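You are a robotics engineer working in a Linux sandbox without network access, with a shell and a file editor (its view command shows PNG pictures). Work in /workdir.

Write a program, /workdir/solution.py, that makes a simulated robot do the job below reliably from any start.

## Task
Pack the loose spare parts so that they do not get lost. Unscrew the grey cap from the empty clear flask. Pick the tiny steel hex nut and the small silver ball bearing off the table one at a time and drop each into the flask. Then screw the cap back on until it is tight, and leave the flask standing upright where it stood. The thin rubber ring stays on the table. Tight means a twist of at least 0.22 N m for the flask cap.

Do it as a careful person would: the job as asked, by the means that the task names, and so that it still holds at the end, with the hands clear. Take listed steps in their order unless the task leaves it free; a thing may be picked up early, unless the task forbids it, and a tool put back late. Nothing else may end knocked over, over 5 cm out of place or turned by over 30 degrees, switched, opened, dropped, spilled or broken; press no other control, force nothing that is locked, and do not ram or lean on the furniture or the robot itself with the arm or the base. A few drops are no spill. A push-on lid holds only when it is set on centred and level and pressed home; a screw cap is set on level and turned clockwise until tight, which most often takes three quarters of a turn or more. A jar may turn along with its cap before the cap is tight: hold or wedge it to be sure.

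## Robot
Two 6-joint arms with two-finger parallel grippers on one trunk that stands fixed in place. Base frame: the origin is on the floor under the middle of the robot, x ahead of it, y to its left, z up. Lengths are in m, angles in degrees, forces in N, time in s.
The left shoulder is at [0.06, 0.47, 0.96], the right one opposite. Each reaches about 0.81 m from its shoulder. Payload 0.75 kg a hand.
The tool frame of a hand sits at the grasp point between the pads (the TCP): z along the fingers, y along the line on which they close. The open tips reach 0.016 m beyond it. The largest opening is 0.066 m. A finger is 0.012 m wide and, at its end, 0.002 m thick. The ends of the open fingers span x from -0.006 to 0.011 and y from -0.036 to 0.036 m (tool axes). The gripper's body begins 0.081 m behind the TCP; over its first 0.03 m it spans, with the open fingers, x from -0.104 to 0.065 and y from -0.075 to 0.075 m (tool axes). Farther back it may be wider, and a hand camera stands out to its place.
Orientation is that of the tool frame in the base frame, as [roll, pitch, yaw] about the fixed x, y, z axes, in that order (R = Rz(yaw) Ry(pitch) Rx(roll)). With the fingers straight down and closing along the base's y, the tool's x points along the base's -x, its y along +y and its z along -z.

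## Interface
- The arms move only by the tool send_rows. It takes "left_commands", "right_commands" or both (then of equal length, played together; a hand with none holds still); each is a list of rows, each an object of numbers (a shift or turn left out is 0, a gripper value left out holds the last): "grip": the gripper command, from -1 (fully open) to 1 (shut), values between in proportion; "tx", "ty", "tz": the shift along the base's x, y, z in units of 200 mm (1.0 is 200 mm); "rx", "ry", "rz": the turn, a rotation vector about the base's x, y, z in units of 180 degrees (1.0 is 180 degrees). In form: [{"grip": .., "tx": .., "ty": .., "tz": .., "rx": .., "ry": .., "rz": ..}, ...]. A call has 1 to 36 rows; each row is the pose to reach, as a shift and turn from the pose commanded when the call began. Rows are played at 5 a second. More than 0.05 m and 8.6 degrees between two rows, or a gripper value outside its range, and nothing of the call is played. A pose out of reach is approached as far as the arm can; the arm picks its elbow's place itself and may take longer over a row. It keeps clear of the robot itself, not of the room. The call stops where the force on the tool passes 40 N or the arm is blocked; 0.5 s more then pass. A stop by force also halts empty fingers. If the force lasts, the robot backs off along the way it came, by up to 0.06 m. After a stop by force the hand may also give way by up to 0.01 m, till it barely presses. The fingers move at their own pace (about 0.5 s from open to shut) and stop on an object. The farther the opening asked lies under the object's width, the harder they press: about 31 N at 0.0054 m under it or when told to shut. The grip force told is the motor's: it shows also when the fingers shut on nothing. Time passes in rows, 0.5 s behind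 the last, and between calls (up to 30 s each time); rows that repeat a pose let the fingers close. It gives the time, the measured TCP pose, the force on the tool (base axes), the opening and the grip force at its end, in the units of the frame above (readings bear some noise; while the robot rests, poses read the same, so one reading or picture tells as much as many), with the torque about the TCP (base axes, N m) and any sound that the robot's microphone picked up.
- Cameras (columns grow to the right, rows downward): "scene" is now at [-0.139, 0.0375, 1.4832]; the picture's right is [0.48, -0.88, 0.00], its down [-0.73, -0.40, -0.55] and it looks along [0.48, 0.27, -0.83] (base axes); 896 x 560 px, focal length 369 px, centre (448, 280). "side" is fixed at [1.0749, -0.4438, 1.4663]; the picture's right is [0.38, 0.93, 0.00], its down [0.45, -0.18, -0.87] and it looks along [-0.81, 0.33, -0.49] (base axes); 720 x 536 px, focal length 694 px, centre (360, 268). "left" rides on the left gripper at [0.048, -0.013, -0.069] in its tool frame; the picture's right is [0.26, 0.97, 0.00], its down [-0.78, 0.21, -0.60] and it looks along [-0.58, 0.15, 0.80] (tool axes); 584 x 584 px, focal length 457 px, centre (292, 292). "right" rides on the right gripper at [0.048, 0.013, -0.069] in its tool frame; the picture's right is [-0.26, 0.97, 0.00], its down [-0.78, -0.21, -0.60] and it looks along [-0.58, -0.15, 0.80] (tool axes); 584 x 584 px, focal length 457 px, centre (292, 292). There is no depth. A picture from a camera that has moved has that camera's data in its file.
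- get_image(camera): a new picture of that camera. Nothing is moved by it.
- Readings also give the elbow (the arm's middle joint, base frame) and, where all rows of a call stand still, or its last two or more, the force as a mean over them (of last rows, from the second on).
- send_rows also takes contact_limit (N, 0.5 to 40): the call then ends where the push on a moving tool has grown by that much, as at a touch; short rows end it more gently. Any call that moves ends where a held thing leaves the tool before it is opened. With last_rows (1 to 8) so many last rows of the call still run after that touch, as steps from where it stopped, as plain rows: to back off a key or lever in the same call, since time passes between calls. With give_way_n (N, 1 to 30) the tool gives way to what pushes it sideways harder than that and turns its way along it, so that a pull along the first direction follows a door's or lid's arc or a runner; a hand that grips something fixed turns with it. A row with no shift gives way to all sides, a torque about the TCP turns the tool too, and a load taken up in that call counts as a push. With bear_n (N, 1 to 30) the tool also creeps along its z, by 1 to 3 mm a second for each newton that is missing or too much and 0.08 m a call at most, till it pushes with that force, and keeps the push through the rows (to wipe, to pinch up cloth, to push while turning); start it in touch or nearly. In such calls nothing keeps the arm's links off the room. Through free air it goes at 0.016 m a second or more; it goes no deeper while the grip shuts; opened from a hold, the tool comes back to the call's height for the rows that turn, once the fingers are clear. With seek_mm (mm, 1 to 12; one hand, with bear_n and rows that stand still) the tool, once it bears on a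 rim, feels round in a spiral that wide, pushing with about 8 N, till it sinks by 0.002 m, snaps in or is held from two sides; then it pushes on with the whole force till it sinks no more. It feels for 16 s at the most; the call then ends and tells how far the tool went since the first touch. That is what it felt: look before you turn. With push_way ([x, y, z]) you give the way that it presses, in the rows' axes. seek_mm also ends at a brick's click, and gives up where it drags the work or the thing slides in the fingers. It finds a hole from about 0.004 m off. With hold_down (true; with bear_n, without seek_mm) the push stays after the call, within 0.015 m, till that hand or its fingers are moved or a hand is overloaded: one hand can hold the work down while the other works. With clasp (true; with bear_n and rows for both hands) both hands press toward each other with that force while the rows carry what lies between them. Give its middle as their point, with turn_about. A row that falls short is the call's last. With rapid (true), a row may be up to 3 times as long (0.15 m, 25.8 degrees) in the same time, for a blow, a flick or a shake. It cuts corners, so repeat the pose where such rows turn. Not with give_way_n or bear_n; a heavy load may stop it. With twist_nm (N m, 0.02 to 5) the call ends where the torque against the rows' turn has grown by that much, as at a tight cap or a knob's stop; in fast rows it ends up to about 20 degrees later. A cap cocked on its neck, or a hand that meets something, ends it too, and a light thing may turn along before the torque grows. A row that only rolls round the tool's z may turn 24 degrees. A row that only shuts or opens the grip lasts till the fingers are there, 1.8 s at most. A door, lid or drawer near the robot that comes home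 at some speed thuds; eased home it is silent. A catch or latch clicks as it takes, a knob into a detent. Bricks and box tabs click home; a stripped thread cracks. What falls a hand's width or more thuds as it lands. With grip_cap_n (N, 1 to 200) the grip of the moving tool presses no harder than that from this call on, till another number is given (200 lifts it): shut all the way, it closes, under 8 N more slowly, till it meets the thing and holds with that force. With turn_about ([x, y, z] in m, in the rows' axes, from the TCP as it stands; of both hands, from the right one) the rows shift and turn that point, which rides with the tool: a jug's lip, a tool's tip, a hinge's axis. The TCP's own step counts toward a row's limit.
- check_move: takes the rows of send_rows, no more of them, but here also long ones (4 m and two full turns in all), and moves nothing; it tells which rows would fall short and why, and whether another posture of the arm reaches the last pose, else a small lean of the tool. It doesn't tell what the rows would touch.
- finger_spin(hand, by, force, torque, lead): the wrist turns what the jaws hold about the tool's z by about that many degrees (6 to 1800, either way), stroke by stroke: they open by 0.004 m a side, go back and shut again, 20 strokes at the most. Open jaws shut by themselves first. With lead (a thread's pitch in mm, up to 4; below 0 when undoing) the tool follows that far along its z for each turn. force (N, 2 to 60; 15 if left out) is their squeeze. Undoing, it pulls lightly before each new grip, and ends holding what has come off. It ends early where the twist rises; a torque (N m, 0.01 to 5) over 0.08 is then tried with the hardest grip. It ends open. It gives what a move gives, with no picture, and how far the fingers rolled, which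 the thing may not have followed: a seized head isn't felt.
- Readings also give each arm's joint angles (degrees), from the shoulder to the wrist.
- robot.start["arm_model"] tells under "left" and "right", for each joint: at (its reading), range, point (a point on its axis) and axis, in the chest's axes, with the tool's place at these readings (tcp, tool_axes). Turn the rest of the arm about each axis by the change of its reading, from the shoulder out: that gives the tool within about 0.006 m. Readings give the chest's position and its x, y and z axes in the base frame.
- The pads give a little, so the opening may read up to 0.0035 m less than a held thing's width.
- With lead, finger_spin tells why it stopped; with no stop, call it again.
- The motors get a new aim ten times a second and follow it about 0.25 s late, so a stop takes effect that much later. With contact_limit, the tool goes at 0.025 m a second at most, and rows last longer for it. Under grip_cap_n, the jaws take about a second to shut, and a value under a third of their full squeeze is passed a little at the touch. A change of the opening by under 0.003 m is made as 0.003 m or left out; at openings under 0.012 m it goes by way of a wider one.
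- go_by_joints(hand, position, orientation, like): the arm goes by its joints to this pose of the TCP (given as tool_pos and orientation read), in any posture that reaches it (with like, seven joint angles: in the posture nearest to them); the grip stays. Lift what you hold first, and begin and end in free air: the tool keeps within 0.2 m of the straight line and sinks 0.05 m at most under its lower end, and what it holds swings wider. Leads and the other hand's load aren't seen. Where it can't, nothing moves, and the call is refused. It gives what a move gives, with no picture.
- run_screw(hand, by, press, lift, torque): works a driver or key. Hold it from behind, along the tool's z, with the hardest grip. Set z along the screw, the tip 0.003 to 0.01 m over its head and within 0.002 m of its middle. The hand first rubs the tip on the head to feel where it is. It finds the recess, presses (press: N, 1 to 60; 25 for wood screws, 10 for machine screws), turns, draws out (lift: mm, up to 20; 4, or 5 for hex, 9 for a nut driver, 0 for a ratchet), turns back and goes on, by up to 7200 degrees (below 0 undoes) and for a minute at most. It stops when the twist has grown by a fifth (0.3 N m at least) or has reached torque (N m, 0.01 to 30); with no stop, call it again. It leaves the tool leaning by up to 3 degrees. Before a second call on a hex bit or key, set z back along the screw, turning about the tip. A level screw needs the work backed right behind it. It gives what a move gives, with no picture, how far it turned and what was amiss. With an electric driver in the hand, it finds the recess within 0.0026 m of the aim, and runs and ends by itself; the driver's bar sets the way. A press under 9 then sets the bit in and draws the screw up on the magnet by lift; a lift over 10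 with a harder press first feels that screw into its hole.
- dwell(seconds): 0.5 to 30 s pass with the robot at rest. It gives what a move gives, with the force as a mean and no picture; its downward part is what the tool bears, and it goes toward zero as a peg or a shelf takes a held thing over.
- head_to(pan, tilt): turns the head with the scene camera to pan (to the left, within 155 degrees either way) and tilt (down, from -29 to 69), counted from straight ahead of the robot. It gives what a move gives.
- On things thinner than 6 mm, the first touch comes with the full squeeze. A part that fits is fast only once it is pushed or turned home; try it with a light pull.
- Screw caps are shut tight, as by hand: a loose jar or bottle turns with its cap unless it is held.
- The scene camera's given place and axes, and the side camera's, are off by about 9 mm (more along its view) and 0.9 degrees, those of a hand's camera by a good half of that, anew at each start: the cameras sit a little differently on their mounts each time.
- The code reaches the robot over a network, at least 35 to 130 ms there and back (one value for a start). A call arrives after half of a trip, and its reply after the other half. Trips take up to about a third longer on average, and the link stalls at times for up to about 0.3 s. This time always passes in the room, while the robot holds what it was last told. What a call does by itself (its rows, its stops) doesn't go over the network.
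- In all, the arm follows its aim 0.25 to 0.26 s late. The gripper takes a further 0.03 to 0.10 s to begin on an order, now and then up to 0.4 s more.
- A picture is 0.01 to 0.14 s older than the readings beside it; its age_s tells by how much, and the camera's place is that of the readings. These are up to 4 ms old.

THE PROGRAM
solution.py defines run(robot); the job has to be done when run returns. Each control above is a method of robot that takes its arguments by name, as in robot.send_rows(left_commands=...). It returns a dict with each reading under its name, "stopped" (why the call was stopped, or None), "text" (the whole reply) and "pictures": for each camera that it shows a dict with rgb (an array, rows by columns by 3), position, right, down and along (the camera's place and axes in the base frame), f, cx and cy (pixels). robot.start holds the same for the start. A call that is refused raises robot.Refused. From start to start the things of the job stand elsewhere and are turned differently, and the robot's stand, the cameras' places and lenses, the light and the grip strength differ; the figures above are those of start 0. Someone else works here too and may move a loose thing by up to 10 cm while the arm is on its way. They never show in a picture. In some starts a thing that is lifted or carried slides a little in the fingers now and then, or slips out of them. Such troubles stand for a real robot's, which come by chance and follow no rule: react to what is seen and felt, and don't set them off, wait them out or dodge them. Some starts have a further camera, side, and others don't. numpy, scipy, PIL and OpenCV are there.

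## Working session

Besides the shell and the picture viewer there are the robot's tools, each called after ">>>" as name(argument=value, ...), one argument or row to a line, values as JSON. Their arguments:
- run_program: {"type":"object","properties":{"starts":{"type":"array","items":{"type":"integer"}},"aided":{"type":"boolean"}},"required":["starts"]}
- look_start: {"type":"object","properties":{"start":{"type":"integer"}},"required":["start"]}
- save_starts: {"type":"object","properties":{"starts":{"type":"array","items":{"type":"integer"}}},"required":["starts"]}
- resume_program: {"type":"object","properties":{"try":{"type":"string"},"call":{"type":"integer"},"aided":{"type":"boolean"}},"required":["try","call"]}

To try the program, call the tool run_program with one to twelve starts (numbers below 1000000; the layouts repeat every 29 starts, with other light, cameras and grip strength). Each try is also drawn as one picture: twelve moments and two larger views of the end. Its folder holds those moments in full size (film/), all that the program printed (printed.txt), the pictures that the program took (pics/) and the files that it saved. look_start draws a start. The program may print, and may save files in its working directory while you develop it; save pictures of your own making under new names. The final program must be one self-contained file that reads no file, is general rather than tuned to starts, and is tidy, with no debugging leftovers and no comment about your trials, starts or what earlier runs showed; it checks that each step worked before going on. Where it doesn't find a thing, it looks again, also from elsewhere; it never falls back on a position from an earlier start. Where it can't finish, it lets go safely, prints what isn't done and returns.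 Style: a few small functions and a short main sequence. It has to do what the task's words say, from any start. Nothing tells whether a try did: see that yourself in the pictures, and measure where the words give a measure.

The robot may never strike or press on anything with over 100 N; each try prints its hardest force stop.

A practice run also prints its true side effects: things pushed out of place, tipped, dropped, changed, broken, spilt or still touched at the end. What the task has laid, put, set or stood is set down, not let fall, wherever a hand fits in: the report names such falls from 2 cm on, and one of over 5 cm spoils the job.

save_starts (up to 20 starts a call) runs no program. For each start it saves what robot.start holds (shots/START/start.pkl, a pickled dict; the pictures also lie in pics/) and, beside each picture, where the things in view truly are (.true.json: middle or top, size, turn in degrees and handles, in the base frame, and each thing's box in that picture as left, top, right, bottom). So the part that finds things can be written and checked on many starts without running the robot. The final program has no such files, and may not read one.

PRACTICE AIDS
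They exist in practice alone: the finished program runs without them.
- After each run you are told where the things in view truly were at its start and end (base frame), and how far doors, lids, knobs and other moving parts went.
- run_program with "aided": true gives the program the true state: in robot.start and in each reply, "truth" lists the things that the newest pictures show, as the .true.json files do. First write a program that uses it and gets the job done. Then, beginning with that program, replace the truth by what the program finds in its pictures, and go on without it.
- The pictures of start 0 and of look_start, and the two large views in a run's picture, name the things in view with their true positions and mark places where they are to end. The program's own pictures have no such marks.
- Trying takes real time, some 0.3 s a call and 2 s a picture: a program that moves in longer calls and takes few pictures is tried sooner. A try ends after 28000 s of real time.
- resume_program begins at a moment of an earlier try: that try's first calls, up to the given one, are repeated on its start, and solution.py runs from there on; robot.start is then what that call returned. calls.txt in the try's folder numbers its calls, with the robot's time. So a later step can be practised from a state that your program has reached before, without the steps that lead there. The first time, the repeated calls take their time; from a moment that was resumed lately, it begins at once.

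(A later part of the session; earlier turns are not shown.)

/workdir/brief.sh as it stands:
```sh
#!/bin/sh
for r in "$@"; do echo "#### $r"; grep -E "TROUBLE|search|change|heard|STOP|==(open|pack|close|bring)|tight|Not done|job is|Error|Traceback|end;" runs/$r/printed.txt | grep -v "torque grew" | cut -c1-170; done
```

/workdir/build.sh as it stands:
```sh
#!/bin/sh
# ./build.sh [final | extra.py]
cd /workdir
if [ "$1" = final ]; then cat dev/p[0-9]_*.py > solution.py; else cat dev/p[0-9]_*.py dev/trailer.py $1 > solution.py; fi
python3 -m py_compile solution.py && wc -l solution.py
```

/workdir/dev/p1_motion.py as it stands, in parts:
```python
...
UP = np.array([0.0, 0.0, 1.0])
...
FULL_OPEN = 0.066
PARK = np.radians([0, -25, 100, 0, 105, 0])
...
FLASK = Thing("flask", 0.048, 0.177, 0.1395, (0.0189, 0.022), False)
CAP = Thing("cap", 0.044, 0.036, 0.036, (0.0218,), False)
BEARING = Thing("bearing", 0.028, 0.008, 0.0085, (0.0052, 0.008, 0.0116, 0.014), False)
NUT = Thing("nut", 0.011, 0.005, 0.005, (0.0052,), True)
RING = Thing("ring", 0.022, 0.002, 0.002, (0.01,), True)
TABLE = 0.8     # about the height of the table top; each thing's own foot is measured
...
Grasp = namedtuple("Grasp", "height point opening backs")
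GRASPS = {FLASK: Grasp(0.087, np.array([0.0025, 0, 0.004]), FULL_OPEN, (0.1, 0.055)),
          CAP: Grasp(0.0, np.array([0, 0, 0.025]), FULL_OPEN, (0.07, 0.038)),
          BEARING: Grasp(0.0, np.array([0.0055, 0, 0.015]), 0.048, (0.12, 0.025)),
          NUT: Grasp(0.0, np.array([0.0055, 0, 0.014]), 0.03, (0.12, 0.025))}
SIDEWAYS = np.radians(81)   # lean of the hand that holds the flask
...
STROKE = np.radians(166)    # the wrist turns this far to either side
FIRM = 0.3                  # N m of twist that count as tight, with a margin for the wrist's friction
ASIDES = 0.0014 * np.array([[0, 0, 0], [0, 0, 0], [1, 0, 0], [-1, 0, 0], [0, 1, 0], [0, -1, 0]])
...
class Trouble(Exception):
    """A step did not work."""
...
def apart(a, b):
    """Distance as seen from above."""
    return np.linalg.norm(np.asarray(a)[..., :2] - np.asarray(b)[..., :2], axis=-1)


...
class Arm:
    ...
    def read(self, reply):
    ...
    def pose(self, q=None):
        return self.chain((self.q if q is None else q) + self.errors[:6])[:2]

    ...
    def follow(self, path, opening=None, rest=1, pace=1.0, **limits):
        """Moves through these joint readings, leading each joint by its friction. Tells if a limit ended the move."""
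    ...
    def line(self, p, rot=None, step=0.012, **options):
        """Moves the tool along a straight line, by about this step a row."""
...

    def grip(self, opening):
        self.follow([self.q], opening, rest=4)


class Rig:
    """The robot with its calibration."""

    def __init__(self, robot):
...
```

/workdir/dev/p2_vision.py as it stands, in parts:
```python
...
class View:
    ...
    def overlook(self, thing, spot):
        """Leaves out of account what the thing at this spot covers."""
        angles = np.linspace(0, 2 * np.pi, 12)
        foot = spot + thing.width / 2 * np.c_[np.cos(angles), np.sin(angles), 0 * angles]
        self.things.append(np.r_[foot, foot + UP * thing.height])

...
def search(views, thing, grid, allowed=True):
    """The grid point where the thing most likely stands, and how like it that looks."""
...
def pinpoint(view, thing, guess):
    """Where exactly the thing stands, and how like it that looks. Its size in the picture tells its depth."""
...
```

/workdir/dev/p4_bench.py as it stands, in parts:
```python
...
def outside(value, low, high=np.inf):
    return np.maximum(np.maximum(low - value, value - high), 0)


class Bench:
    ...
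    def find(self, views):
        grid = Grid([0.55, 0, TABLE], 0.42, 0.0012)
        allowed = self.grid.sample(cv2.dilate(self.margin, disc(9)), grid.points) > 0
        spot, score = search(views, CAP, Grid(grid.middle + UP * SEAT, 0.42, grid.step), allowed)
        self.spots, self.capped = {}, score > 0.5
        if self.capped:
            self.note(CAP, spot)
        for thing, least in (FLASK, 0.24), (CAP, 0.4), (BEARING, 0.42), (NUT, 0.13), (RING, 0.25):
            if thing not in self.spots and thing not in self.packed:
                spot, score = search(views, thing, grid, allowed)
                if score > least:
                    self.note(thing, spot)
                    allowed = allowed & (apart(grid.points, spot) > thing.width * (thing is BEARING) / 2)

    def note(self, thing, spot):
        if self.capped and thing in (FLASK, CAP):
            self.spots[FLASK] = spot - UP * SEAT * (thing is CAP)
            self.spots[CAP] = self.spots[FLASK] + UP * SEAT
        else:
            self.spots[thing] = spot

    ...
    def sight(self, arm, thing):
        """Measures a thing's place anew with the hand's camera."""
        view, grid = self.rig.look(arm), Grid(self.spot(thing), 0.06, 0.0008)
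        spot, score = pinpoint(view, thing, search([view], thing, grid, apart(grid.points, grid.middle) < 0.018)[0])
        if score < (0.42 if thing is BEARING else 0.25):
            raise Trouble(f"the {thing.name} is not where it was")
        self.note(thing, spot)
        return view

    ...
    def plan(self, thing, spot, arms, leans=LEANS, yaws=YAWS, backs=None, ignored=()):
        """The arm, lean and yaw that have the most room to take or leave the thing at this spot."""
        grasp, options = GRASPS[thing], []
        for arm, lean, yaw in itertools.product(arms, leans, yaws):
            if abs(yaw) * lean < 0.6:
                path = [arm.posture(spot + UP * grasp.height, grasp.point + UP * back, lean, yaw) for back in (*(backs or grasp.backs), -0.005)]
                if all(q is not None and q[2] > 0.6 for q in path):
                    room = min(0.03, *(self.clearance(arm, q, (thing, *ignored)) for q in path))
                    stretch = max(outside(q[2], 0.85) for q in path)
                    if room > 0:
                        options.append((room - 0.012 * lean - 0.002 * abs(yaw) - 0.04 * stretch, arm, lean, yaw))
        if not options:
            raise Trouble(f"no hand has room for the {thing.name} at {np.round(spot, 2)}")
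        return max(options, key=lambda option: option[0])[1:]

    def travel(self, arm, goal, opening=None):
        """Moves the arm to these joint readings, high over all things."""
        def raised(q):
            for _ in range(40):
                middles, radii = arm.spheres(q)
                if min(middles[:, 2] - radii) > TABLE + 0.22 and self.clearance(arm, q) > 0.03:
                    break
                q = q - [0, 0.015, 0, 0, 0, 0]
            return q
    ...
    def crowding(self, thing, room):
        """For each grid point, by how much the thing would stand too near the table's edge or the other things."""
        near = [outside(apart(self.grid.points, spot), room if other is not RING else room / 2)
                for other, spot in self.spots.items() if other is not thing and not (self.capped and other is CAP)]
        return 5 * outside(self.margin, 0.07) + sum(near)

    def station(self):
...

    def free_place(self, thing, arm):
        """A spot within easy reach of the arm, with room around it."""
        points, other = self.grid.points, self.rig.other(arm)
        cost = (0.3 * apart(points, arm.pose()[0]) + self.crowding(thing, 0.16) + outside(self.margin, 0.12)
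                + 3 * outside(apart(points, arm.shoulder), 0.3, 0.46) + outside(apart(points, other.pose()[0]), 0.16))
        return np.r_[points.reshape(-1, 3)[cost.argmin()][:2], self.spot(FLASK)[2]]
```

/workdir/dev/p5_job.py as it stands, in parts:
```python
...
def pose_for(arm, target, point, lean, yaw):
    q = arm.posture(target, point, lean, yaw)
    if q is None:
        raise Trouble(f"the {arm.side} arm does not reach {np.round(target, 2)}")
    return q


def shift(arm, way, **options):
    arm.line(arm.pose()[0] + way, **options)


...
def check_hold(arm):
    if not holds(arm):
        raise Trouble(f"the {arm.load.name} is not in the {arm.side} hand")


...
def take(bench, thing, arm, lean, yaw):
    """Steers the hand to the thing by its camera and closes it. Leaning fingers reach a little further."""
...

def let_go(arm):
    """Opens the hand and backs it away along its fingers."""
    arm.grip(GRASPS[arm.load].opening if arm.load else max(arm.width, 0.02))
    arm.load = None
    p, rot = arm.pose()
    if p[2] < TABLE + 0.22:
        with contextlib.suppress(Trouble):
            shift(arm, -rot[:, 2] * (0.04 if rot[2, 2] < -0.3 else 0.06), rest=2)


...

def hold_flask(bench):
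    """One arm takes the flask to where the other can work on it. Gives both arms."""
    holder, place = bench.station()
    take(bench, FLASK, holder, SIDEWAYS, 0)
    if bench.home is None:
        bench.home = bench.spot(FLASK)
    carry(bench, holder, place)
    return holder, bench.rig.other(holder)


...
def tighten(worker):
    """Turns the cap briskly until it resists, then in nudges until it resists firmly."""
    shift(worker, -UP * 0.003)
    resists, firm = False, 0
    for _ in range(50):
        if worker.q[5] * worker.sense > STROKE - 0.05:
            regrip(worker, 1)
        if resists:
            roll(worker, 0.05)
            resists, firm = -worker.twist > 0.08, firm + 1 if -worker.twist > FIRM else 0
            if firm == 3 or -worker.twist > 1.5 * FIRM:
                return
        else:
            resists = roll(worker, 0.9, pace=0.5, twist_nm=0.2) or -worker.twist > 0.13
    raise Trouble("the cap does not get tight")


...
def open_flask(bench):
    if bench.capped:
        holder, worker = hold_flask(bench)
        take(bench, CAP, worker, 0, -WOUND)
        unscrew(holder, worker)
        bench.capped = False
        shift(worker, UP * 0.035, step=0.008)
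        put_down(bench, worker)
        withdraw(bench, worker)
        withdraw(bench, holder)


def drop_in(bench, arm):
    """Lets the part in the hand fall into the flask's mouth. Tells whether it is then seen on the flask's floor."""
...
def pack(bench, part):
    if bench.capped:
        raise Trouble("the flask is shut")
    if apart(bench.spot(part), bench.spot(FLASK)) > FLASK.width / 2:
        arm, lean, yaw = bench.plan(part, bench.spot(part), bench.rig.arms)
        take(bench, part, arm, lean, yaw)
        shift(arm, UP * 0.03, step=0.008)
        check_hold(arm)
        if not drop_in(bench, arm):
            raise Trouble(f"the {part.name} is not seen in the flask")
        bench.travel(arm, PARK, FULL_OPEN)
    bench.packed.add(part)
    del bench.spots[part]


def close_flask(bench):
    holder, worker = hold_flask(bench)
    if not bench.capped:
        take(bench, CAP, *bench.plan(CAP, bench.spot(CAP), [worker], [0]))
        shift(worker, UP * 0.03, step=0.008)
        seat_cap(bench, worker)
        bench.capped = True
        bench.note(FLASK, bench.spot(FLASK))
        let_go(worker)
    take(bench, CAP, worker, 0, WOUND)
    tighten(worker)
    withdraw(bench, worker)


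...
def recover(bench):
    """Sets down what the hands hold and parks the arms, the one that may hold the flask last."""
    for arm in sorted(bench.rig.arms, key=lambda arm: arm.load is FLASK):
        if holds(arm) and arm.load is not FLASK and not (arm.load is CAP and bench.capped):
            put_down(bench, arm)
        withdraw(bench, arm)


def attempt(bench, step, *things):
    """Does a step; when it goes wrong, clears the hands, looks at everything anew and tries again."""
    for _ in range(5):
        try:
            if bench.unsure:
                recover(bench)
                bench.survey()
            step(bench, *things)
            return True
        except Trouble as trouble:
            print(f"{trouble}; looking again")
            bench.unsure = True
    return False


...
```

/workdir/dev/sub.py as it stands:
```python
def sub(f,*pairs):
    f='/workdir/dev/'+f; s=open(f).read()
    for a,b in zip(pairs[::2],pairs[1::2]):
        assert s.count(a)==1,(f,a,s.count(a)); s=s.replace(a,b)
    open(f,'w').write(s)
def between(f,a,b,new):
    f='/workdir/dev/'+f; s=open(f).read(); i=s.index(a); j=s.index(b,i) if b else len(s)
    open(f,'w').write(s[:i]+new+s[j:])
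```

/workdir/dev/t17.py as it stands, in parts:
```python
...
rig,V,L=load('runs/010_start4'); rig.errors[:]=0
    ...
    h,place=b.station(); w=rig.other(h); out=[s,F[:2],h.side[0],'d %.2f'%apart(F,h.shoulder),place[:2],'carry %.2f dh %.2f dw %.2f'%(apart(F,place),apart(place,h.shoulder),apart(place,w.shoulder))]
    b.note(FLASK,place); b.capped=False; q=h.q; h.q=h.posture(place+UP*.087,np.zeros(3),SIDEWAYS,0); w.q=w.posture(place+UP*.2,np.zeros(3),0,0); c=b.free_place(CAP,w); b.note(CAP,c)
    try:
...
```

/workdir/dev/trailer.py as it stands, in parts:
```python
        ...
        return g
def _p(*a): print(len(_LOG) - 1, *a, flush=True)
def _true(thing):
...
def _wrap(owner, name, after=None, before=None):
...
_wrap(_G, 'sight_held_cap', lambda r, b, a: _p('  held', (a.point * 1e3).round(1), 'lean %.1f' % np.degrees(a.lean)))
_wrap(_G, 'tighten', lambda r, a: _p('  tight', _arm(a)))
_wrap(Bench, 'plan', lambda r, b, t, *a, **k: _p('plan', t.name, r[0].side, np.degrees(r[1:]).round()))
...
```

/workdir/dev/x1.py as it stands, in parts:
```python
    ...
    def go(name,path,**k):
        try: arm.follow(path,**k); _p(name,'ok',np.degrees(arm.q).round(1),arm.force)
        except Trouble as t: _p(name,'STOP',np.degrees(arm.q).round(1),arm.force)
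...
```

```bash
cd /workdir; python3 - <<'E'
exec(open('dev/sub.py').read())
sub('p1_motion.py','''    def grip(self, opening):
        self.follow([self.q], opening, rest=4)
''','''    def grip(self, opening):
        """Opens or shuts the fingers. A stop halts them, but it also eases the arm, so they get a second go."""
        try:
            self.follow([self.q], opening, rest=4)
        except Trouble:
            self.follow([self.q], opening, rest=4)
''','BEARING: Grasp(0.0, np.array([0.0055, 0, 0.015])','BEARING: Grasp(0.0, np.array([0.0055, 0, 0.016])')
between('p4_bench.py','        for thing, least in (FLASK','    def note','''        for thing, least in (FLASK, 0.24), (CAP, 0.4), (BEARING, 0.42), (RING, 0.25), (NUT, 0.05):
            if thing not in self.spots and thing not in self.packed:
                spot, score = search(views, thing, grid, allowed)
                if score > least:
                    self.note(thing, spot)
                    allowed = allowed & (apart(grid.points, spot) > thing.width / 2)
            if thing is CAP and CAP in self.spots:
                for view in views:
                    view.overlook(CAP, self.spots[CAP])

''')
sub('p4_bench.py','''        spot, score = pinpoint(view, thing, search([view]''','''        if thing is NUT and CAP in self.spots:
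            view.overlook(CAP, self.spots[CAP])
        spot, score = pinpoint(view, thing, search([view]''',
'q = q - [0, 0.015, 0, 0, 0, 0]','q = q + [0, -0.015, 0.01 * (q[2] < BENT), 0, 0, 0]',
'outside(q[2], 0.85)','outside(q[2], BENT)',
'''        near = [outside(apart(self.grid.points, spot), room if other is not RING else room / 2)
                for other, spot in self.spots.items() if other is not thing and not (self.capped and other is CAP)]
        return 5 * outside(self.margin, 0.07) + sum(near)
''','''        gaps = [apart(self.grid.points, spot) + (other is RING) * room / 2
                for other, spot in self.spots.items() if other is not thing and not (self.capped and other is CAP)]
        return 5 * outside(self.margin, 0.07) + sum(outside(gap, room) + 4 * outside(gap, room / 2) for gap in gaps)
''')
between('p4_bench.py','    def free_place',None,'''    def cap_place(self, arm):
        """A spot for the cap within easy reach of the arm, with room around it."""
        points, other = self.grid.points, self.rig.other(arm)
        cost = (0.3 * apart(points, arm.pose()[0]) + self.crowding(CAP, 0.16) + outside(self.margin, 0.12)
                + 3 * outside(apart(points, arm.shoulder), 0.3, 0.46) + outside(apart(points, other.pose()[0]), 0.16))
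        return np.r_[points.reshape(-1, 3)[cost.argmin()][:2], self.spot(FLASK)[2]]
''')
sub('p1_motion.py','''FIRM = 0.3 ''','''BENT = np.radians(50)       # with a straighter elbow, the joints' friction reads as a great force
FIRM = 0.3 ''')
between('p5_job.py','def let_go','def hold_flask','''def back_off(arm, distance):
    shift(arm, -arm.pose()[1][:, 2] * distance, step=0.01, rest=2)


def let_go(arm):
    """Opens the hand and backs it away along its fingers."""
    arm.grip(GRASPS[arm.load].opening if arm.load else max(arm.width, 0.02))
    arm.load = None
    p, rot = arm.pose()
    if p[2] < TABLE + 0.22:
        with contextlib.suppress(Trouble):
            back_off(arm, 0.04 if rot[2, 2] < -0.3 else 0.06)


def withdraw(bench, arm):
    let_go(arm)
    bench.travel(arm, PARK, FULL_OPEN)


def set_down(arm, p, rot):
    """Lowers the hand a little past the pose in which its load stands on the table. Tells how far over that it ends."""
    for _ in range(2):
        if arm.pose()[0][2] > p[2] + 0.002:
            arm.line(p - UP * 0.003, rot, step=0.004)
    check_hold(arm)
    return arm.pose()[0][2] - p[2]


def put_down(bench, arm):
    """Sets what the hand holds on its spot on the table."""
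    spot = bench.spot(arm.load)
    _, lean, yaw = bench.plan(arm.load, spot, [arm], [arm.lean])
    bench.travel(arm, pose_for(arm, spot + UP * 0.03, arm.point, lean, yaw))
    set_down(arm, *arm.pose(pose_for(arm, spot, arm.point, lean, yaw)))


def carry(bench, holder, place):
    """Carries the flask low over the table and stands it on the place."""
    spot, grasp = np.r_[place[:2], bench.spot(FLASK)[2]], GRASPS[FLASK]
    if apart(spot, bench.spot(FLASK)) > 0.008:
        p, rot = holder.pose(pose_for(holder, spot + UP * grasp.height, holder.point, SIDEWAYS, 0))
        shift(holder, UP * 0.016, step=0.005)
        holder.line(p + UP * 0.016, rot)
        slid = set_down(holder, p, rot)
        p, rot = holder.pose()
        bench.note(FLASK, np.r_[(p + rot @ holder.point)[:2], spot[2]])
        if slid > 0.006:
            holder.grip(FULL_OPEN)
            take(bench, FLASK, holder, SIDEWAYS, 0)


''')
sub('p5_job.py','''            resists, firm = -worker.twist > 0.08, firm + 1 if -worker.twist > FIRM else 0
''','''            resists, firm = -worker.twist > 0.2, firm + 1 if -worker.twist > FIRM else 0
''','twist_nm=0.2) or -worker.twist > 0.13','twist_nm=0.2) or -worker.twist > 0.17',
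'''        bench.capped = False
        shift(worker, UP * 0.035, step=0.008)
''','''        bench.capped = False
        bench.note(CAP, bench.cap_place(worker))
        back_off(worker, 0.035)
''','''        shift(worker, UP * 0.03, step=0.008)
        seat_cap''','''        back_off(worker, 0.03)
        seat_cap''')
between('p5_job.py','    if apart(bench.spot(part), bench.spot(FLASK)) >','def close_flask','''    if part not in bench.packed:
        arm, lean, yaw = bench.plan(part, bench.spot(part), bench.rig.arms)
        take(bench, part, arm, lean, yaw)
        back_off(arm, 0.035)
        check_hold(arm)
        if not drop_in(bench, arm):
            raise Trouble(f"the {part.name} is not seen in the flask")
        bench.packed.add(part)
        del bench.spots[part]
        bench.travel(arm, PARK, FULL_OPEN)


''')
sub('p5_job.py','''    if bench.unsure:
        attempt(bench, recover)
''','''    if bench.unsure:
        with contextlib.suppress(Trouble):
            recover(bench)
''')
sub('trailer.py','''def _p(*a): print(len(_LOG) - 1, *a, flush=True)''','''_F = open('log.txt', 'w')
def _p(*a): print(len(_LOG) - 1, *a, flush=True, file=_F)''',
"_wrap(_G, 'tighten',","_wrap(_G, 'set_down', lambda r, *a: _p('  set_down %.1f' % (r * 1e3)))\n_wrap(_G, 'tighten',")
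E
sed -i 's#runs/$r/printed.txt#runs/$r/log.txt runs/$r/printed.txt -h#' brief.sh; sed -i 's/b.free_place(CAP,w)/b.cap_place(w)/' dev/t17.py; ./build.sh; python3 -c "import sys; sys.path.insert(0,'dev'); exec(open('dev/t17.py').read())" | sed 's/  */ /g' | cut -c1-170
```

```text
1033 solution.py
0 [0.466 0.112] r d 0.71 [0.36 0.11] carry 0.11 dh 0.65 dw 0.47 cap [0.505 0.37 ] 0.0 n l [30. 0. 0. 0.] [51, 67, 54] 0.046 b l [0. 0. 0. 0.] [104, 67, 54] 0.032
1 [ 0.361 -0.082] l d 0.63 [ 0.35 -0.1 ] carry 0.02 dh 0.64 dw 0.47 cap [ 0.355 -0.285] 0.0 n r [0. 0. 0. 0.] [76, 67, 53] 0.047 b l [ 0. 0. 40. 0.] [67, 63, 82] 0.076
2 [0.486 0.02 ] r d 0.65 [0.32 0.08] carry 0.18 dh 0.61 dw 0.47 cap [0.37 0.335] 0.0 n r [30. 0. 30. 0.] [57, 60, 72] 0.050 b l [0. 0. 0. 0.] [88, 67, 53] 0.033
3 [0.305 0.009] l d 0.52 [ 0.32 -0.08] carry 0.09 dh 0.61 dw 0.47 cap [ 0.32 -0.32] 0.0 n r [ 0. -30. 0. 0.] [95, 67, 54] 0.043 b l [ 0. 0. 30. 0.] [94, 60, 72] 0.061
4 [0.263 0.017] r d 0.53 [0.32 0.08] carry 0.08 dh 0.61 dw 0.47 cap [0.435 0.205] 0.0 n r [ 0. 0. 30. 0.] [98, 60, 72] 0.074 b l [ 0. 30. 0. 0.] [125, 67, 53] 0.057
5 [ 0.604 -0.107] r d 0.65 [0.37 0.12] carry 0.33 dh 0.67 dw 0.47 cap [0.37 0.28] 0.0 n r [30. 0. 40. 0.] [58, 51, 73] 0.050 b l [10. 0. 0. 0.] [62, 67, 54] 0.040
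6 [0.421 0.093] r d 0.67 [0.355 0.105] carry 0.07 dh 0.65 dw 0.47 cap [0.37 0.345] 0.0 n r [20. 0. 40. 0.] [65, 60, 80] 0.064 b l [0. 0. 0. 0.] [85, 67, 53] 0.035
7 [ 0.488 -0.111] l d 0.72 [ 0.38 -0.13] carry 0.11 dh 0.68 dw 0.47 cap [ 0.41 -0.285] 0.0 n r [10. 0. 0. 0.] [70, 68, 55] 0.071 b r [10. 0. 0. 0.] [70, 68, 54] 0.042
8 [0.352 0.183] r d 0.72 [0.34 0.15] carry 0.04 dh 0.68 dw 0.43 cap [0.37 0.325] 0.0 n r [20. 0. 50. 0.] [64, 61, 87] 0.064 b l [0. 0. 0. 0.] [79, 81, 69] 0.050
9 [0.287 0.209] r d 0.72 [0.32 0.155] carry 0.06 dh 0.68 dw 0.41 cap [0.51 0.37] 0.0 n r [10. 0. 50. 0.] [58, 63, 88] 0.073 b l [0. 0. 0. 0.] [117, 86, 74] 0.040
10 [ 0.31 -0.063] l d 0.59 [ 0.32 -0.155] carry 0.09 dh 0.68 dw 0.41 cap [ 0.445 -0.255] 0.0 n r [ 0. 30. 0. 0.] [72, 86, 75] 0.025 b l [10. 0. 50. 0.] [72, 63, 88] 0.052
11 [ 0.525 -0.066] l d 0.71 [ 0.38 -0.13] carry 0.16 dh 0.68 dw 0.47 cap [ 0.45 -0.275] 0.0 n r [10. 0. 0. 0.] [53, 68, 55] 0.073 b l [20. 0. 50. 0.] [55, 62, 87] 0.066
12 [0.359 0.021] l d 0.54 [ 0.32 -0.08] carry 0.11 dh 0.61 dw 0.47 cap [ 0.42 -0.205] 0.0 n r [20. 0. 0. 0.] [58, 67, 54] 0.036 b l [ 0. 0. 30. 0.] [87, 60, 72] 0.076
13 [ 0.265 -0.089] l d 0.60 [ 0.335 -0.09 ] carry 0.07 dh 0.62 dw 0.47 cap [ 0.445 -0.22 ] 0.0 n r [ 10. -30. 0. 0.] [125, 67, 54] 0.033 b r [0. 0. 0. 0.] [69, 67, 53] 0.
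14 [0.411 0.133] r d 0.70 [0.375 0.13 ] carry 0.04 dh 0.68 dw 0.46 cap [0.37 0.37] 0.0 n r [20. 0. 50. 0.] [62, 62, 88] 0.064 b l [0. 0. 0. 0.] [88, 69, 56] 0.031
15 [0.327 0.024] r d 0.56 [0.32 0.08] carry 0.06 dh 0.61 dw 0.47 cap [0.37 0.305] 0.0 n r [10. 0. 30. 0.] [66, 60, 72] 0.073 b l [0. 0. 0. 0.] [76, 67, 53] 0.073
16 [ 0.337 -0.004] l d 0.55 [ 0.32 -0.08] carry 0.08 dh 0.61 dw 0.47 cap [ 0.37 -0.265] 0.0 n r [ 0. -30. 0. 0.] [72, 67, 54] 0.032 b l [ 0. 30. 30. 0.] [89, 60, 72] 0.05
17 [ 0.41 -0.027] l d 0.61 [ 0.335 -0.09 ] carry 0.10 dh 0.62 dw 0.47 cap [ 0.365 -0.275] 0.0 n r [0. 0. 0. 0.] [72, 67, 54] 0.046 b l [ 0. 0. 30. 0.] [111, 53, 66] 0.076
18 [0.301 0.095] r d 0.61 [0.32 0.095] carry 0.02 dh 0.62 dw 0.46 cap [0.5 0.345] 0.0 n r [20. 0. 30. 0.] [48, 54, 67] 0.064 b l [0. 0. 0. 0.] [111, 71, 59] 0.054
19 [0.45 0.058] r d 0.66 [0.32 0.08] carry 0.13 dh 0.61 dw 0.47 cap [0.48 0.295] 0.0 n r [40. 0. 30. 0.] [62, 60, 72] 0.034 b l [ 0. 60. 0. 0.] [102, 67, 53] 0.028
20 [ 0.515 -0.11 ] l d 0.74 [ 0.38 -0.13] carry 0.14 dh 0.68 dw 0.47 cap [ 0.46 -0.27] 0.0 n r [30. 0. 0. 0.] [57, 68, 55] 0.050 b l [10. 0. 50. 0.] [69, 62, 87] 0.075
21 [0.468 0.218] l d 0.48 [ 0.32 -0.08] carry 0.33 dh 0.61 dw 0.47 cap [ 0.42 -0.205] 0.0 n r [30. 0. 0. 0.] [60, 67, 54] 0.050 b l [ 0. 0. 30. 0.] [106, 60, 72] 0.076
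22 [0.521 0.021] r d 0.67 [0.38 0.13] carry 0.18 dh 0.68 dw 0.47 cap [0.38 0.29] 0.0 n r [ 0. 0. 50. 0.] [67, 61, 87] 0.037 b l [10. 0. 0. 0.] [58, 68, 54] 0.037
23 [0.502 0.016] r d 0.66 [0.34 0.095] carry 0.18 dh 0.63 dw 0.47 cap [0.37 0.255] 0.0 n r [30. 0. 30. 0.] [54, 49, 64] 0.050 b l [0. 0. 0. 0.] [62, 67, 54] 0.051
24 [0.413 0.053] l d 0.55 [ 0.32 -0.08] carry 0.16 dh 0.61 dw 0.47 cap [ 0.39 -0.225] 0.0 n r [10. 0. 0. 0.] [64, 67, 54] 0.073 b l [ 0. 0. 30. 0.] [83, 60, 72] 0.076
25 [0.494 0.162] l d 0.53 [ 0.335 -0.09 ] carry 0.30 dh 0.62 dw 0.47 cap [ 0.375 -0.245] 0.0 n r [30. 0. 0. 0.] [55, 67, 54] 0.050 b l [ 0. 0. 30. 0.] [109, 53, 66] 0.076
26 [ 0.495 -0.039] l d 0.67 [ 0.38 -0.13] carry 0.15 dh 0.68 dw 0.47 cap [ 0.445 -0.275] 0.0 n r [10. 0. 0. 0.] [56, 68, 55] 0.073 b l [ 0. 0. 50. 0.] [81, 62, 87] 0.076
27 [ 0.345 -0.059] l d 0.60 [ 0.355 -0.105] carry 0.05 dh 0.65 dw 0.47 cap [ 0.335 -0.305] 0.0 n r [0. 0. 0. 0.] [85, 67, 54] 0.034 b l [ 0. 60. 40. 0.] [76, 61, 80] 0.03
28 [ 0.428 -0.012] l d 0.61 [ 0.355 -0.105] carry 0.12 dh 0.65 dw 0.47 cap [ 0.395 -0.26 ] 0.0 n r [10. 0. 0. 0.] [53, 67, 54] 0.052 b l [ 0. 0. 40. 0.] [62, 61, 80] 0.07
```

```bash
cd /workdir; python3 - <<'E'
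exec(open('dev/sub.py').read())
sub('p5_job.py','arm.line(p - UP * 0.003, rot, step=0.004)','arm.line(p - UP * 0.003, rot, step=0.004, contact_limit=20)')
E
./build.sh; du -sh runs runs/019_start2 runs/019_start2/*; df -h /workdir | tail -1
```

```text
1033 solution.py
1.7G	runs
/dev/vda        252G  3.5G   78G   5% /
```

>>> run_program(
  starts=[8,11,12,14,15,16,17,18,20,23,24,25],
  aided=true,
)

```text
start 8: the program ran to its end; ended at 369 s after 197 calls; force stops 0; side effects: none; picture: runs/021_start8/film.png
truly, at the start (base frame, m): water flask middle [0.352, 0.183, 0.887], turned 172.0 degrees; small ball bearing middle [0.472, 0.201, 0.804], turned 32.0 degrees; steel nut middle [0.497, -0.048, 0.802], turned -154.0 degrees; flask cap middle [0.352, 0.183, 0.959], turned 172.0 degrees
truly, at the end (base frame, m): water flask middle [0.35, 0.181, 0.887], turned 166.0 degrees; small ball bearing middle [0.349, 0.186, 0.808], turned -127.0 degrees; steel nut middle [0.367, 0.182, 0.809], turned 93.0 degrees; flask cap middle [0.35, 0.181, 0.96], turned -150.0 degrees
The job is done.

start 11: the program ran to its end; ended at 432 s after 232 calls; force stops 0; side effects: none; picture: runs/021_start11/film.png
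truly, at the start (base frame, m): water flask middle [0.525, -0.066, 0.887], turned 142.0 degrees; small ball bearing middle [0.554, 0.082, 0.804], turned 49.0 degrees; steel nut middle [0.572, -0.169, 0.802], turned 156.0 degrees; flask cap middle [0.525, -0.066, 0.959], turned 142.0 degrees
truly, at the end (base frame, m): water flask middle [0.521, -0.061, 0.887], turned 142.0 degrees; small ball bearing middle [0.516, -0.058, 0.808], turned 50.0 degrees; steel nut middle [0.532, -0.071, 0.806], turned -163.0 degrees
the nut is not where it was; looking again
The job is done.

start 12: the program ran to its end; ended at 359 s after 181 calls; force stops 0; side effects: none; picture: runs/021_start12/film.png
truly, at the start (base frame, m): water flask middle [0.359, 0.021, 0.887], turned -39.0 degrees; small ball bearing middle [0.362, 0.115, 0.804], turned -179.0 degrees; steel nut middle [0.53, -0.064, 0.802], turned -168.0 degrees; flask cap middle [0.359, 0.021, 0.959], turned -39.0 degrees; o-ring middle [0.53, -0.149, 0.801], turned -90.0 degrees
truly, at the end (base frame, m): water flask middle [0.359, 0.024, 0.887], turned -38.0 degrees; small ball bearing middle [0.36, 0.029, 0.811], turned 59.0 degrees; steel nut middle [0.349, 0.031, 0.806], turned 118.0 degrees
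The job is done.

start 14: the program ran to its end; ended at 355 s after 180 calls; force stops 0; side effects: none; picture: runs/021_start14/film.png
truly, at the start (base frame, m): water flask middle [0.411, 0.133, 0.887], turned -49.0 degrees; small ball bearing middle [0.463, 0.239, 0.804], turned 30.0 degrees; steel nut middle [0.501, -0.045, 0.802], turned -42.0 degrees; flask cap middle [0.411, 0.133, 0.959], turned -49.0 degrees
truly, at the end (base frame, m): water flask middle [0.411, 0.133, 0.887], turned -46.0 degrees; small ball bearing middle [0.41, 0.13, 0.811], turned 7.0 degrees; steel nut middle [0.42, 0.134, 0.806], turned -70.0 degrees; flask cap middle [0.411, 0.133, 0.96], turned 5.0 degrees
The job is done.

start 15: the program ran to its end; ended at 357 s after 186 calls; force stops 0; side effects: none; picture: runs/021_start15/film.png
truly, at the start (base frame, m): water flask middle [0.327, 0.024, 0.887], turned -91.0 degrees; small ball bearing middle [0.468, 0.178, 0.804], turned 152.0 degrees; steel nut middle [0.53, -0.155, 0.802], turned 16.0 degrees; flask cap middle [0.327, 0.024, 0.959], turned -91.0 degrees
truly, at the end (base frame, m): water flask middle [0.328, 0.019, 0.887], turned -84.0 degrees; small ball bearing middle [0.332, 0.021, 0.808], turned 132.0 degrees; steel nut middle [0.316, 0.009, 0.809], turned 116.0 degrees
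The job is done.

start 16: the program ran to its end; ended at 353 s after 183 calls; force stops 1, the hardest at 40 N; side effects: none; picture: runs/021_start16/film.png
truly, at the start (base frame, m): water flask middle [0.337, -0.004, 0.887], turned 73.0 degrees; small ball bearing middle [0.293, 0.073, 0.804], turned 23.0 degrees; steel nut middle [0.432, -0.116, 0.802], turned 178.0 degrees; flask cap middle [0.337, -0.004, 0.959], turned 73.0 degrees
truly, at the end (base frame, m): water flask middle [0.335, -0.003, 0.887], turned 73.0 degrees; small ball bearing middle [0.333, -0.007, 0.811], turned 17.0 degrees; steel nut middle [0.33, -0.016, 0.806], turned 42.0 degrees
The job is done.

start 17: the program ran to its end; ended at 439 s after 236 calls; force stops 0; side effects: none; picture: runs/021_start17/film.png
truly, at the start (base frame, m): water flask middle [0.41, -0.027, 0.887], turned -108.0 degrees; small ball bearing middle [0.334, 0.208, 0.804], turned 121.0 degrees; steel nut middle [0.466, -0.155, 0.802], turned -172.0 degrees; flask cap middle [0.41, -0.027, 0.959], turned -108.0 degrees
truly, at the end (base frame, m): water flask middle [0.407, -0.023, 0.887], turned -107.0 degrees; small ball bearing middle [0.412, -0.024, 0.811], turned 67.0 degrees; steel nut middle [0.399, -0.035, 0.806], turned -178.0 degrees
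the bearing is not where it was; looking again
The job is done.

start 18: the program ran to its end; ended at 439 s after 225 calls; force stops 0; side effects: none; picture: runs/021_start18/film.png
truly, at the start (base frame, m): water flask middle [0.301, 0.095, 0.887], turned 97.0 degrees; small ball bearing middle [0.371, 0.252, 0.804], turned -81.0 degrees; steel nut middle [0.555, -0.065, 0.802], turned -135.0 degrees; flask cap middle [0.301, 0.095, 0.959], turned 97.0 degrees
truly, at the end (base frame, m): water flask middle [0.301, 0.095, 0.887], turned 107.0 degrees; small ball bearing middle [0.304, 0.092, 0.811], turned 129.0 degrees; steel nut middle [0.298, 0.109, 0.806], turned 48.0 degrees; flask cap middle [0.301, 0.095, 0.96], turned 155.0 degrees
the nut is not where it was; looking again
The job is done.

start 20: the program ran to its end; ended at 440 s after 241 calls; force stops 0; side effects: none; picture: runs/021_start20/film.png
truly, at the start (base frame, m): water flask middle [0.515, -0.11, 0.887], turned 36.0 degrees; small ball bearing middle [0.431, 0.052, 0.804], turned -2.0 degrees; steel nut middle [0.637, -0.153, 0.802], turned 29.0 degrees; flask cap middle [0.515, -0.11, 0.959], turned 36.0 degrees
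truly, at the end (base frame, m): water flask middle [0.512, -0.106, 0.887], turned 35.0 degrees; small ball bearing middle [0.51, -0.104, 0.812], turned 49.0 degrees
the bearing is not where it was; looking again
The job is done.

start 23: the program ran to its end; ended at 541 s after 287 calls; force stops 0; side effects: none; picture: runs/021_start23/film.png
truly, at the start (base frame, m): water flask middle [0.502, 0.016, 0.887], turned -96.0 degrees; small ball bearing middle [0.478, 0.133, 0.804], turned 59.0 degrees; steel nut middle [0.636, -0.138, 0.802], turned 136.0 degrees; flask cap middle [0.502, 0.016, 0.959], turned -96.0 degrees
truly, at the end (base frame, m): water flask middle [0.501, 0.011, 0.887], turned -96.0 degrees; small ball bearing middle [0.504, 0.006, 0.811], turned 29.0 degrees; steel nut middle [0.501, 0.015, 0.806], turned 72.0 degrees
the nut is not where it was; looking again
the left arm was stopped in row 6 (left hand): the held thing left the tool; the commanded pose is now the measured one; looking again
The job is done.

start 24: the program ran to its end; ended at 426 s after 225 calls; force stops 0; side effects: none; picture: runs/021_start24/film.png
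truly, at the start (base frame, m): water flask middle [0.413, 0.053, 0.887], turned 146.0 degrees; small ball bearing middle [0.397, 0.126, 0.804], turned -85.0 degrees; steel nut middle [0.542, -0.165, 0.802], turned 69.0 degrees; flask cap middle [0.413, 0.053, 0.959], turned 146.0 degrees
truly, at the end (base frame, m): water flask middle [0.414, 0.052, 0.887], turned 146.0 degrees; small ball bearing middle [0.419, 0.055, 0.815], turned -130.0 degrees; steel nut middle [0.425, 0.057, 0.809], turned -80.0 degrees
the nut is not where it was; looking again
The job is done.

start 25: the program ran to its end; ended at 386 s after 188 calls; force stops 1, the hardest at 40 N; side effects: none; picture: runs/021_start25/film.png
truly, at the start (base frame, m): water flask middle [0.494, 0.162, 0.887], turned 91.0 degrees; small ball bearing middle [0.344, 0.208, 0.804], turned 142.0 degrees; steel nut middle [0.61, -0.099, 0.802], turned 88.0 degrees; flask cap middle [0.494, 0.162, 0.959], turned 91.0 degrees
truly, at the end (base frame, m): water flask middle [0.489, 0.164, 0.887], turned 90.0 degrees; small ball bearing middle [0.489, 0.161, 0.811], turned -142.0 degrees; steel nut middle [0.503, 0.158, 0.806], turned 9.0 degrees; flask cap middle [0.489, 0.164, 0.96], turned 157.0 degrees
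The job is done.
```

```bash
cd /workdir; ls runs/021_start8; for s in 8 11 12 14 15 16 17 18 20 23 24 25; do echo "#### $s"; grep -E "TROUBLE|change|STOP|  tight|set_down" runs/021_start$s/log.txt | grep -vE "torque grew|as was asked" | sed 's/the commanded pose.*//; s/w 0.0.*tw/tw/' | cut -c1-130 | tr '\n' ';' | sed 's/  */ /g'; echo; done
```

```text
calls.txt
errors.npy
film
film.png
log.pkl
log.txt
pics
printed.txt
solution.py
states.pkl
#### 8
53 set_down -0.3;73 set_down -1.1;102 change 0.819;128 change 0.708;187 tight l [0.3834 0.1278 0.9627] tw -0.44 q7 -120;193 set_down -2.9;
#### 11
53 set_down -0.1;70 set_down -0.7;80 !! TROUBLE the nut is not where it was;143 change 0.377;168 change 0.497;222 tight r [ 0.3802 -0.1321 0.9625] tw -0.47 q7 104;228 set_down -2.9;
#### 12
51 set_down 0.6;72 set_down -0.9;100 change 0.392;122 change 0.908;171 tight r [ 0.3102 -0.072 0.9632] tw -0.42 q7 103;177 set_down -2.4;
#### 14
52 set_down -0.4;69 set_down -1.0;99 change 0.453;122 change 0.738;170 tight l [0.3734 0.128 0.9647] tw -0.46 q7 -101;176 set_down -2.7;
#### 15
53 set_down -0.0;72 set_down -0.7;99 change 1.019;123 change 1.091;176 tight l [0.3296 0.0908 0.9617] tw -0.44 q7 -105;182 set_down -0.9;
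#### 16
52 set_down -0.1;68 set_down -0.7;76 !! TROUBLE no hand has room for the nut at [ 0.43 -0.12 0.8 ];81 STOP stopped in row 1 (right hand): the force on the tool passed its limit at 40 N (the readings are from after the stop); ;81 !! TROUBLE the right arm was stopped in row 1 (right hand): the force on the tool passed its limit at 40 N (the readings are fr;94 change 0.368;123 change 0.627;173 tight r [ 0.3407 -0.101 0.9635] tw -0.45 q7 102;179 set_down -2.5;
#### 17
54 set_down 15.9;85 set_down -1.1;111 change 0.259;116 !! TROUBLE the bearing is not where it was;176 change 0.674;226 tight r [ 0.3426 -0.1002 0.9635] tw -0.46 q7 108;232 set_down -3.6;
#### 18
52 set_down 0.1;71 set_down 0.1;81 !! TROUBLE the nut is not where it was;142 change 0.453;165 change 0.668;215 tight l [0.3509 0.1 0.9624] tw -0.46 q7 -102;221 set_down -1.6;
#### 20
49 STOP stopped in row 3 (left hand): the held thing left the tool; ;49 !! TROUBLE the left arm was stopped in row 3 (left hand): the held thing left the tool; ;55 set_down 3.7;79 set_down -3.1;105 change 0.589;110 !! TROUBLE the bearing is not where it was;175 change 0.871;231 tight r [ 0.4002 -0.1429 0.9633] tw -0.45 q7 98;237 set_down -3.5;
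#### 23
53 set_down 16.1;83 set_down 2.4;93 !! TROUBLE the nut is not where it was;153 change 0.414;163 STOP stopped in row 6 (left hand): the held thing left the tool; ;163 !! TROUBLE the left arm was stopped in row 6 (left hand): the held thing left the tool; ;229 change 0.750;277 tight l [0.3371 0.0978 0.9605] tw -0.46 q7 -106;283 set_down -0.6;
#### 24
51 set_down 0.2;72 set_down -0.3;82 !! TROUBLE the nut is not where it was;144 change 0.705;169 change 0.733;215 tight l [0.2779 0.0577 0.9598] tw -0.41 q7 -103;221 set_down -1.7;
#### 25
54 set_down 9.4;82 set_down -0.8;107 change 0.619;115 STOP stopped in row 1 (left hand): the force on the tool passed its limit at 40 N (the readings are from after the stop); ;115 !! TROUBLE the left arm was stopped in row 1 (left hand): the force on the tool passed its limit at 40 N (the readings are fro;128 change 0.669;178 tight r [ 0.3458 -0.1035 0.9631] tw -0.48 q7 101;184 set_down -3.5;
```

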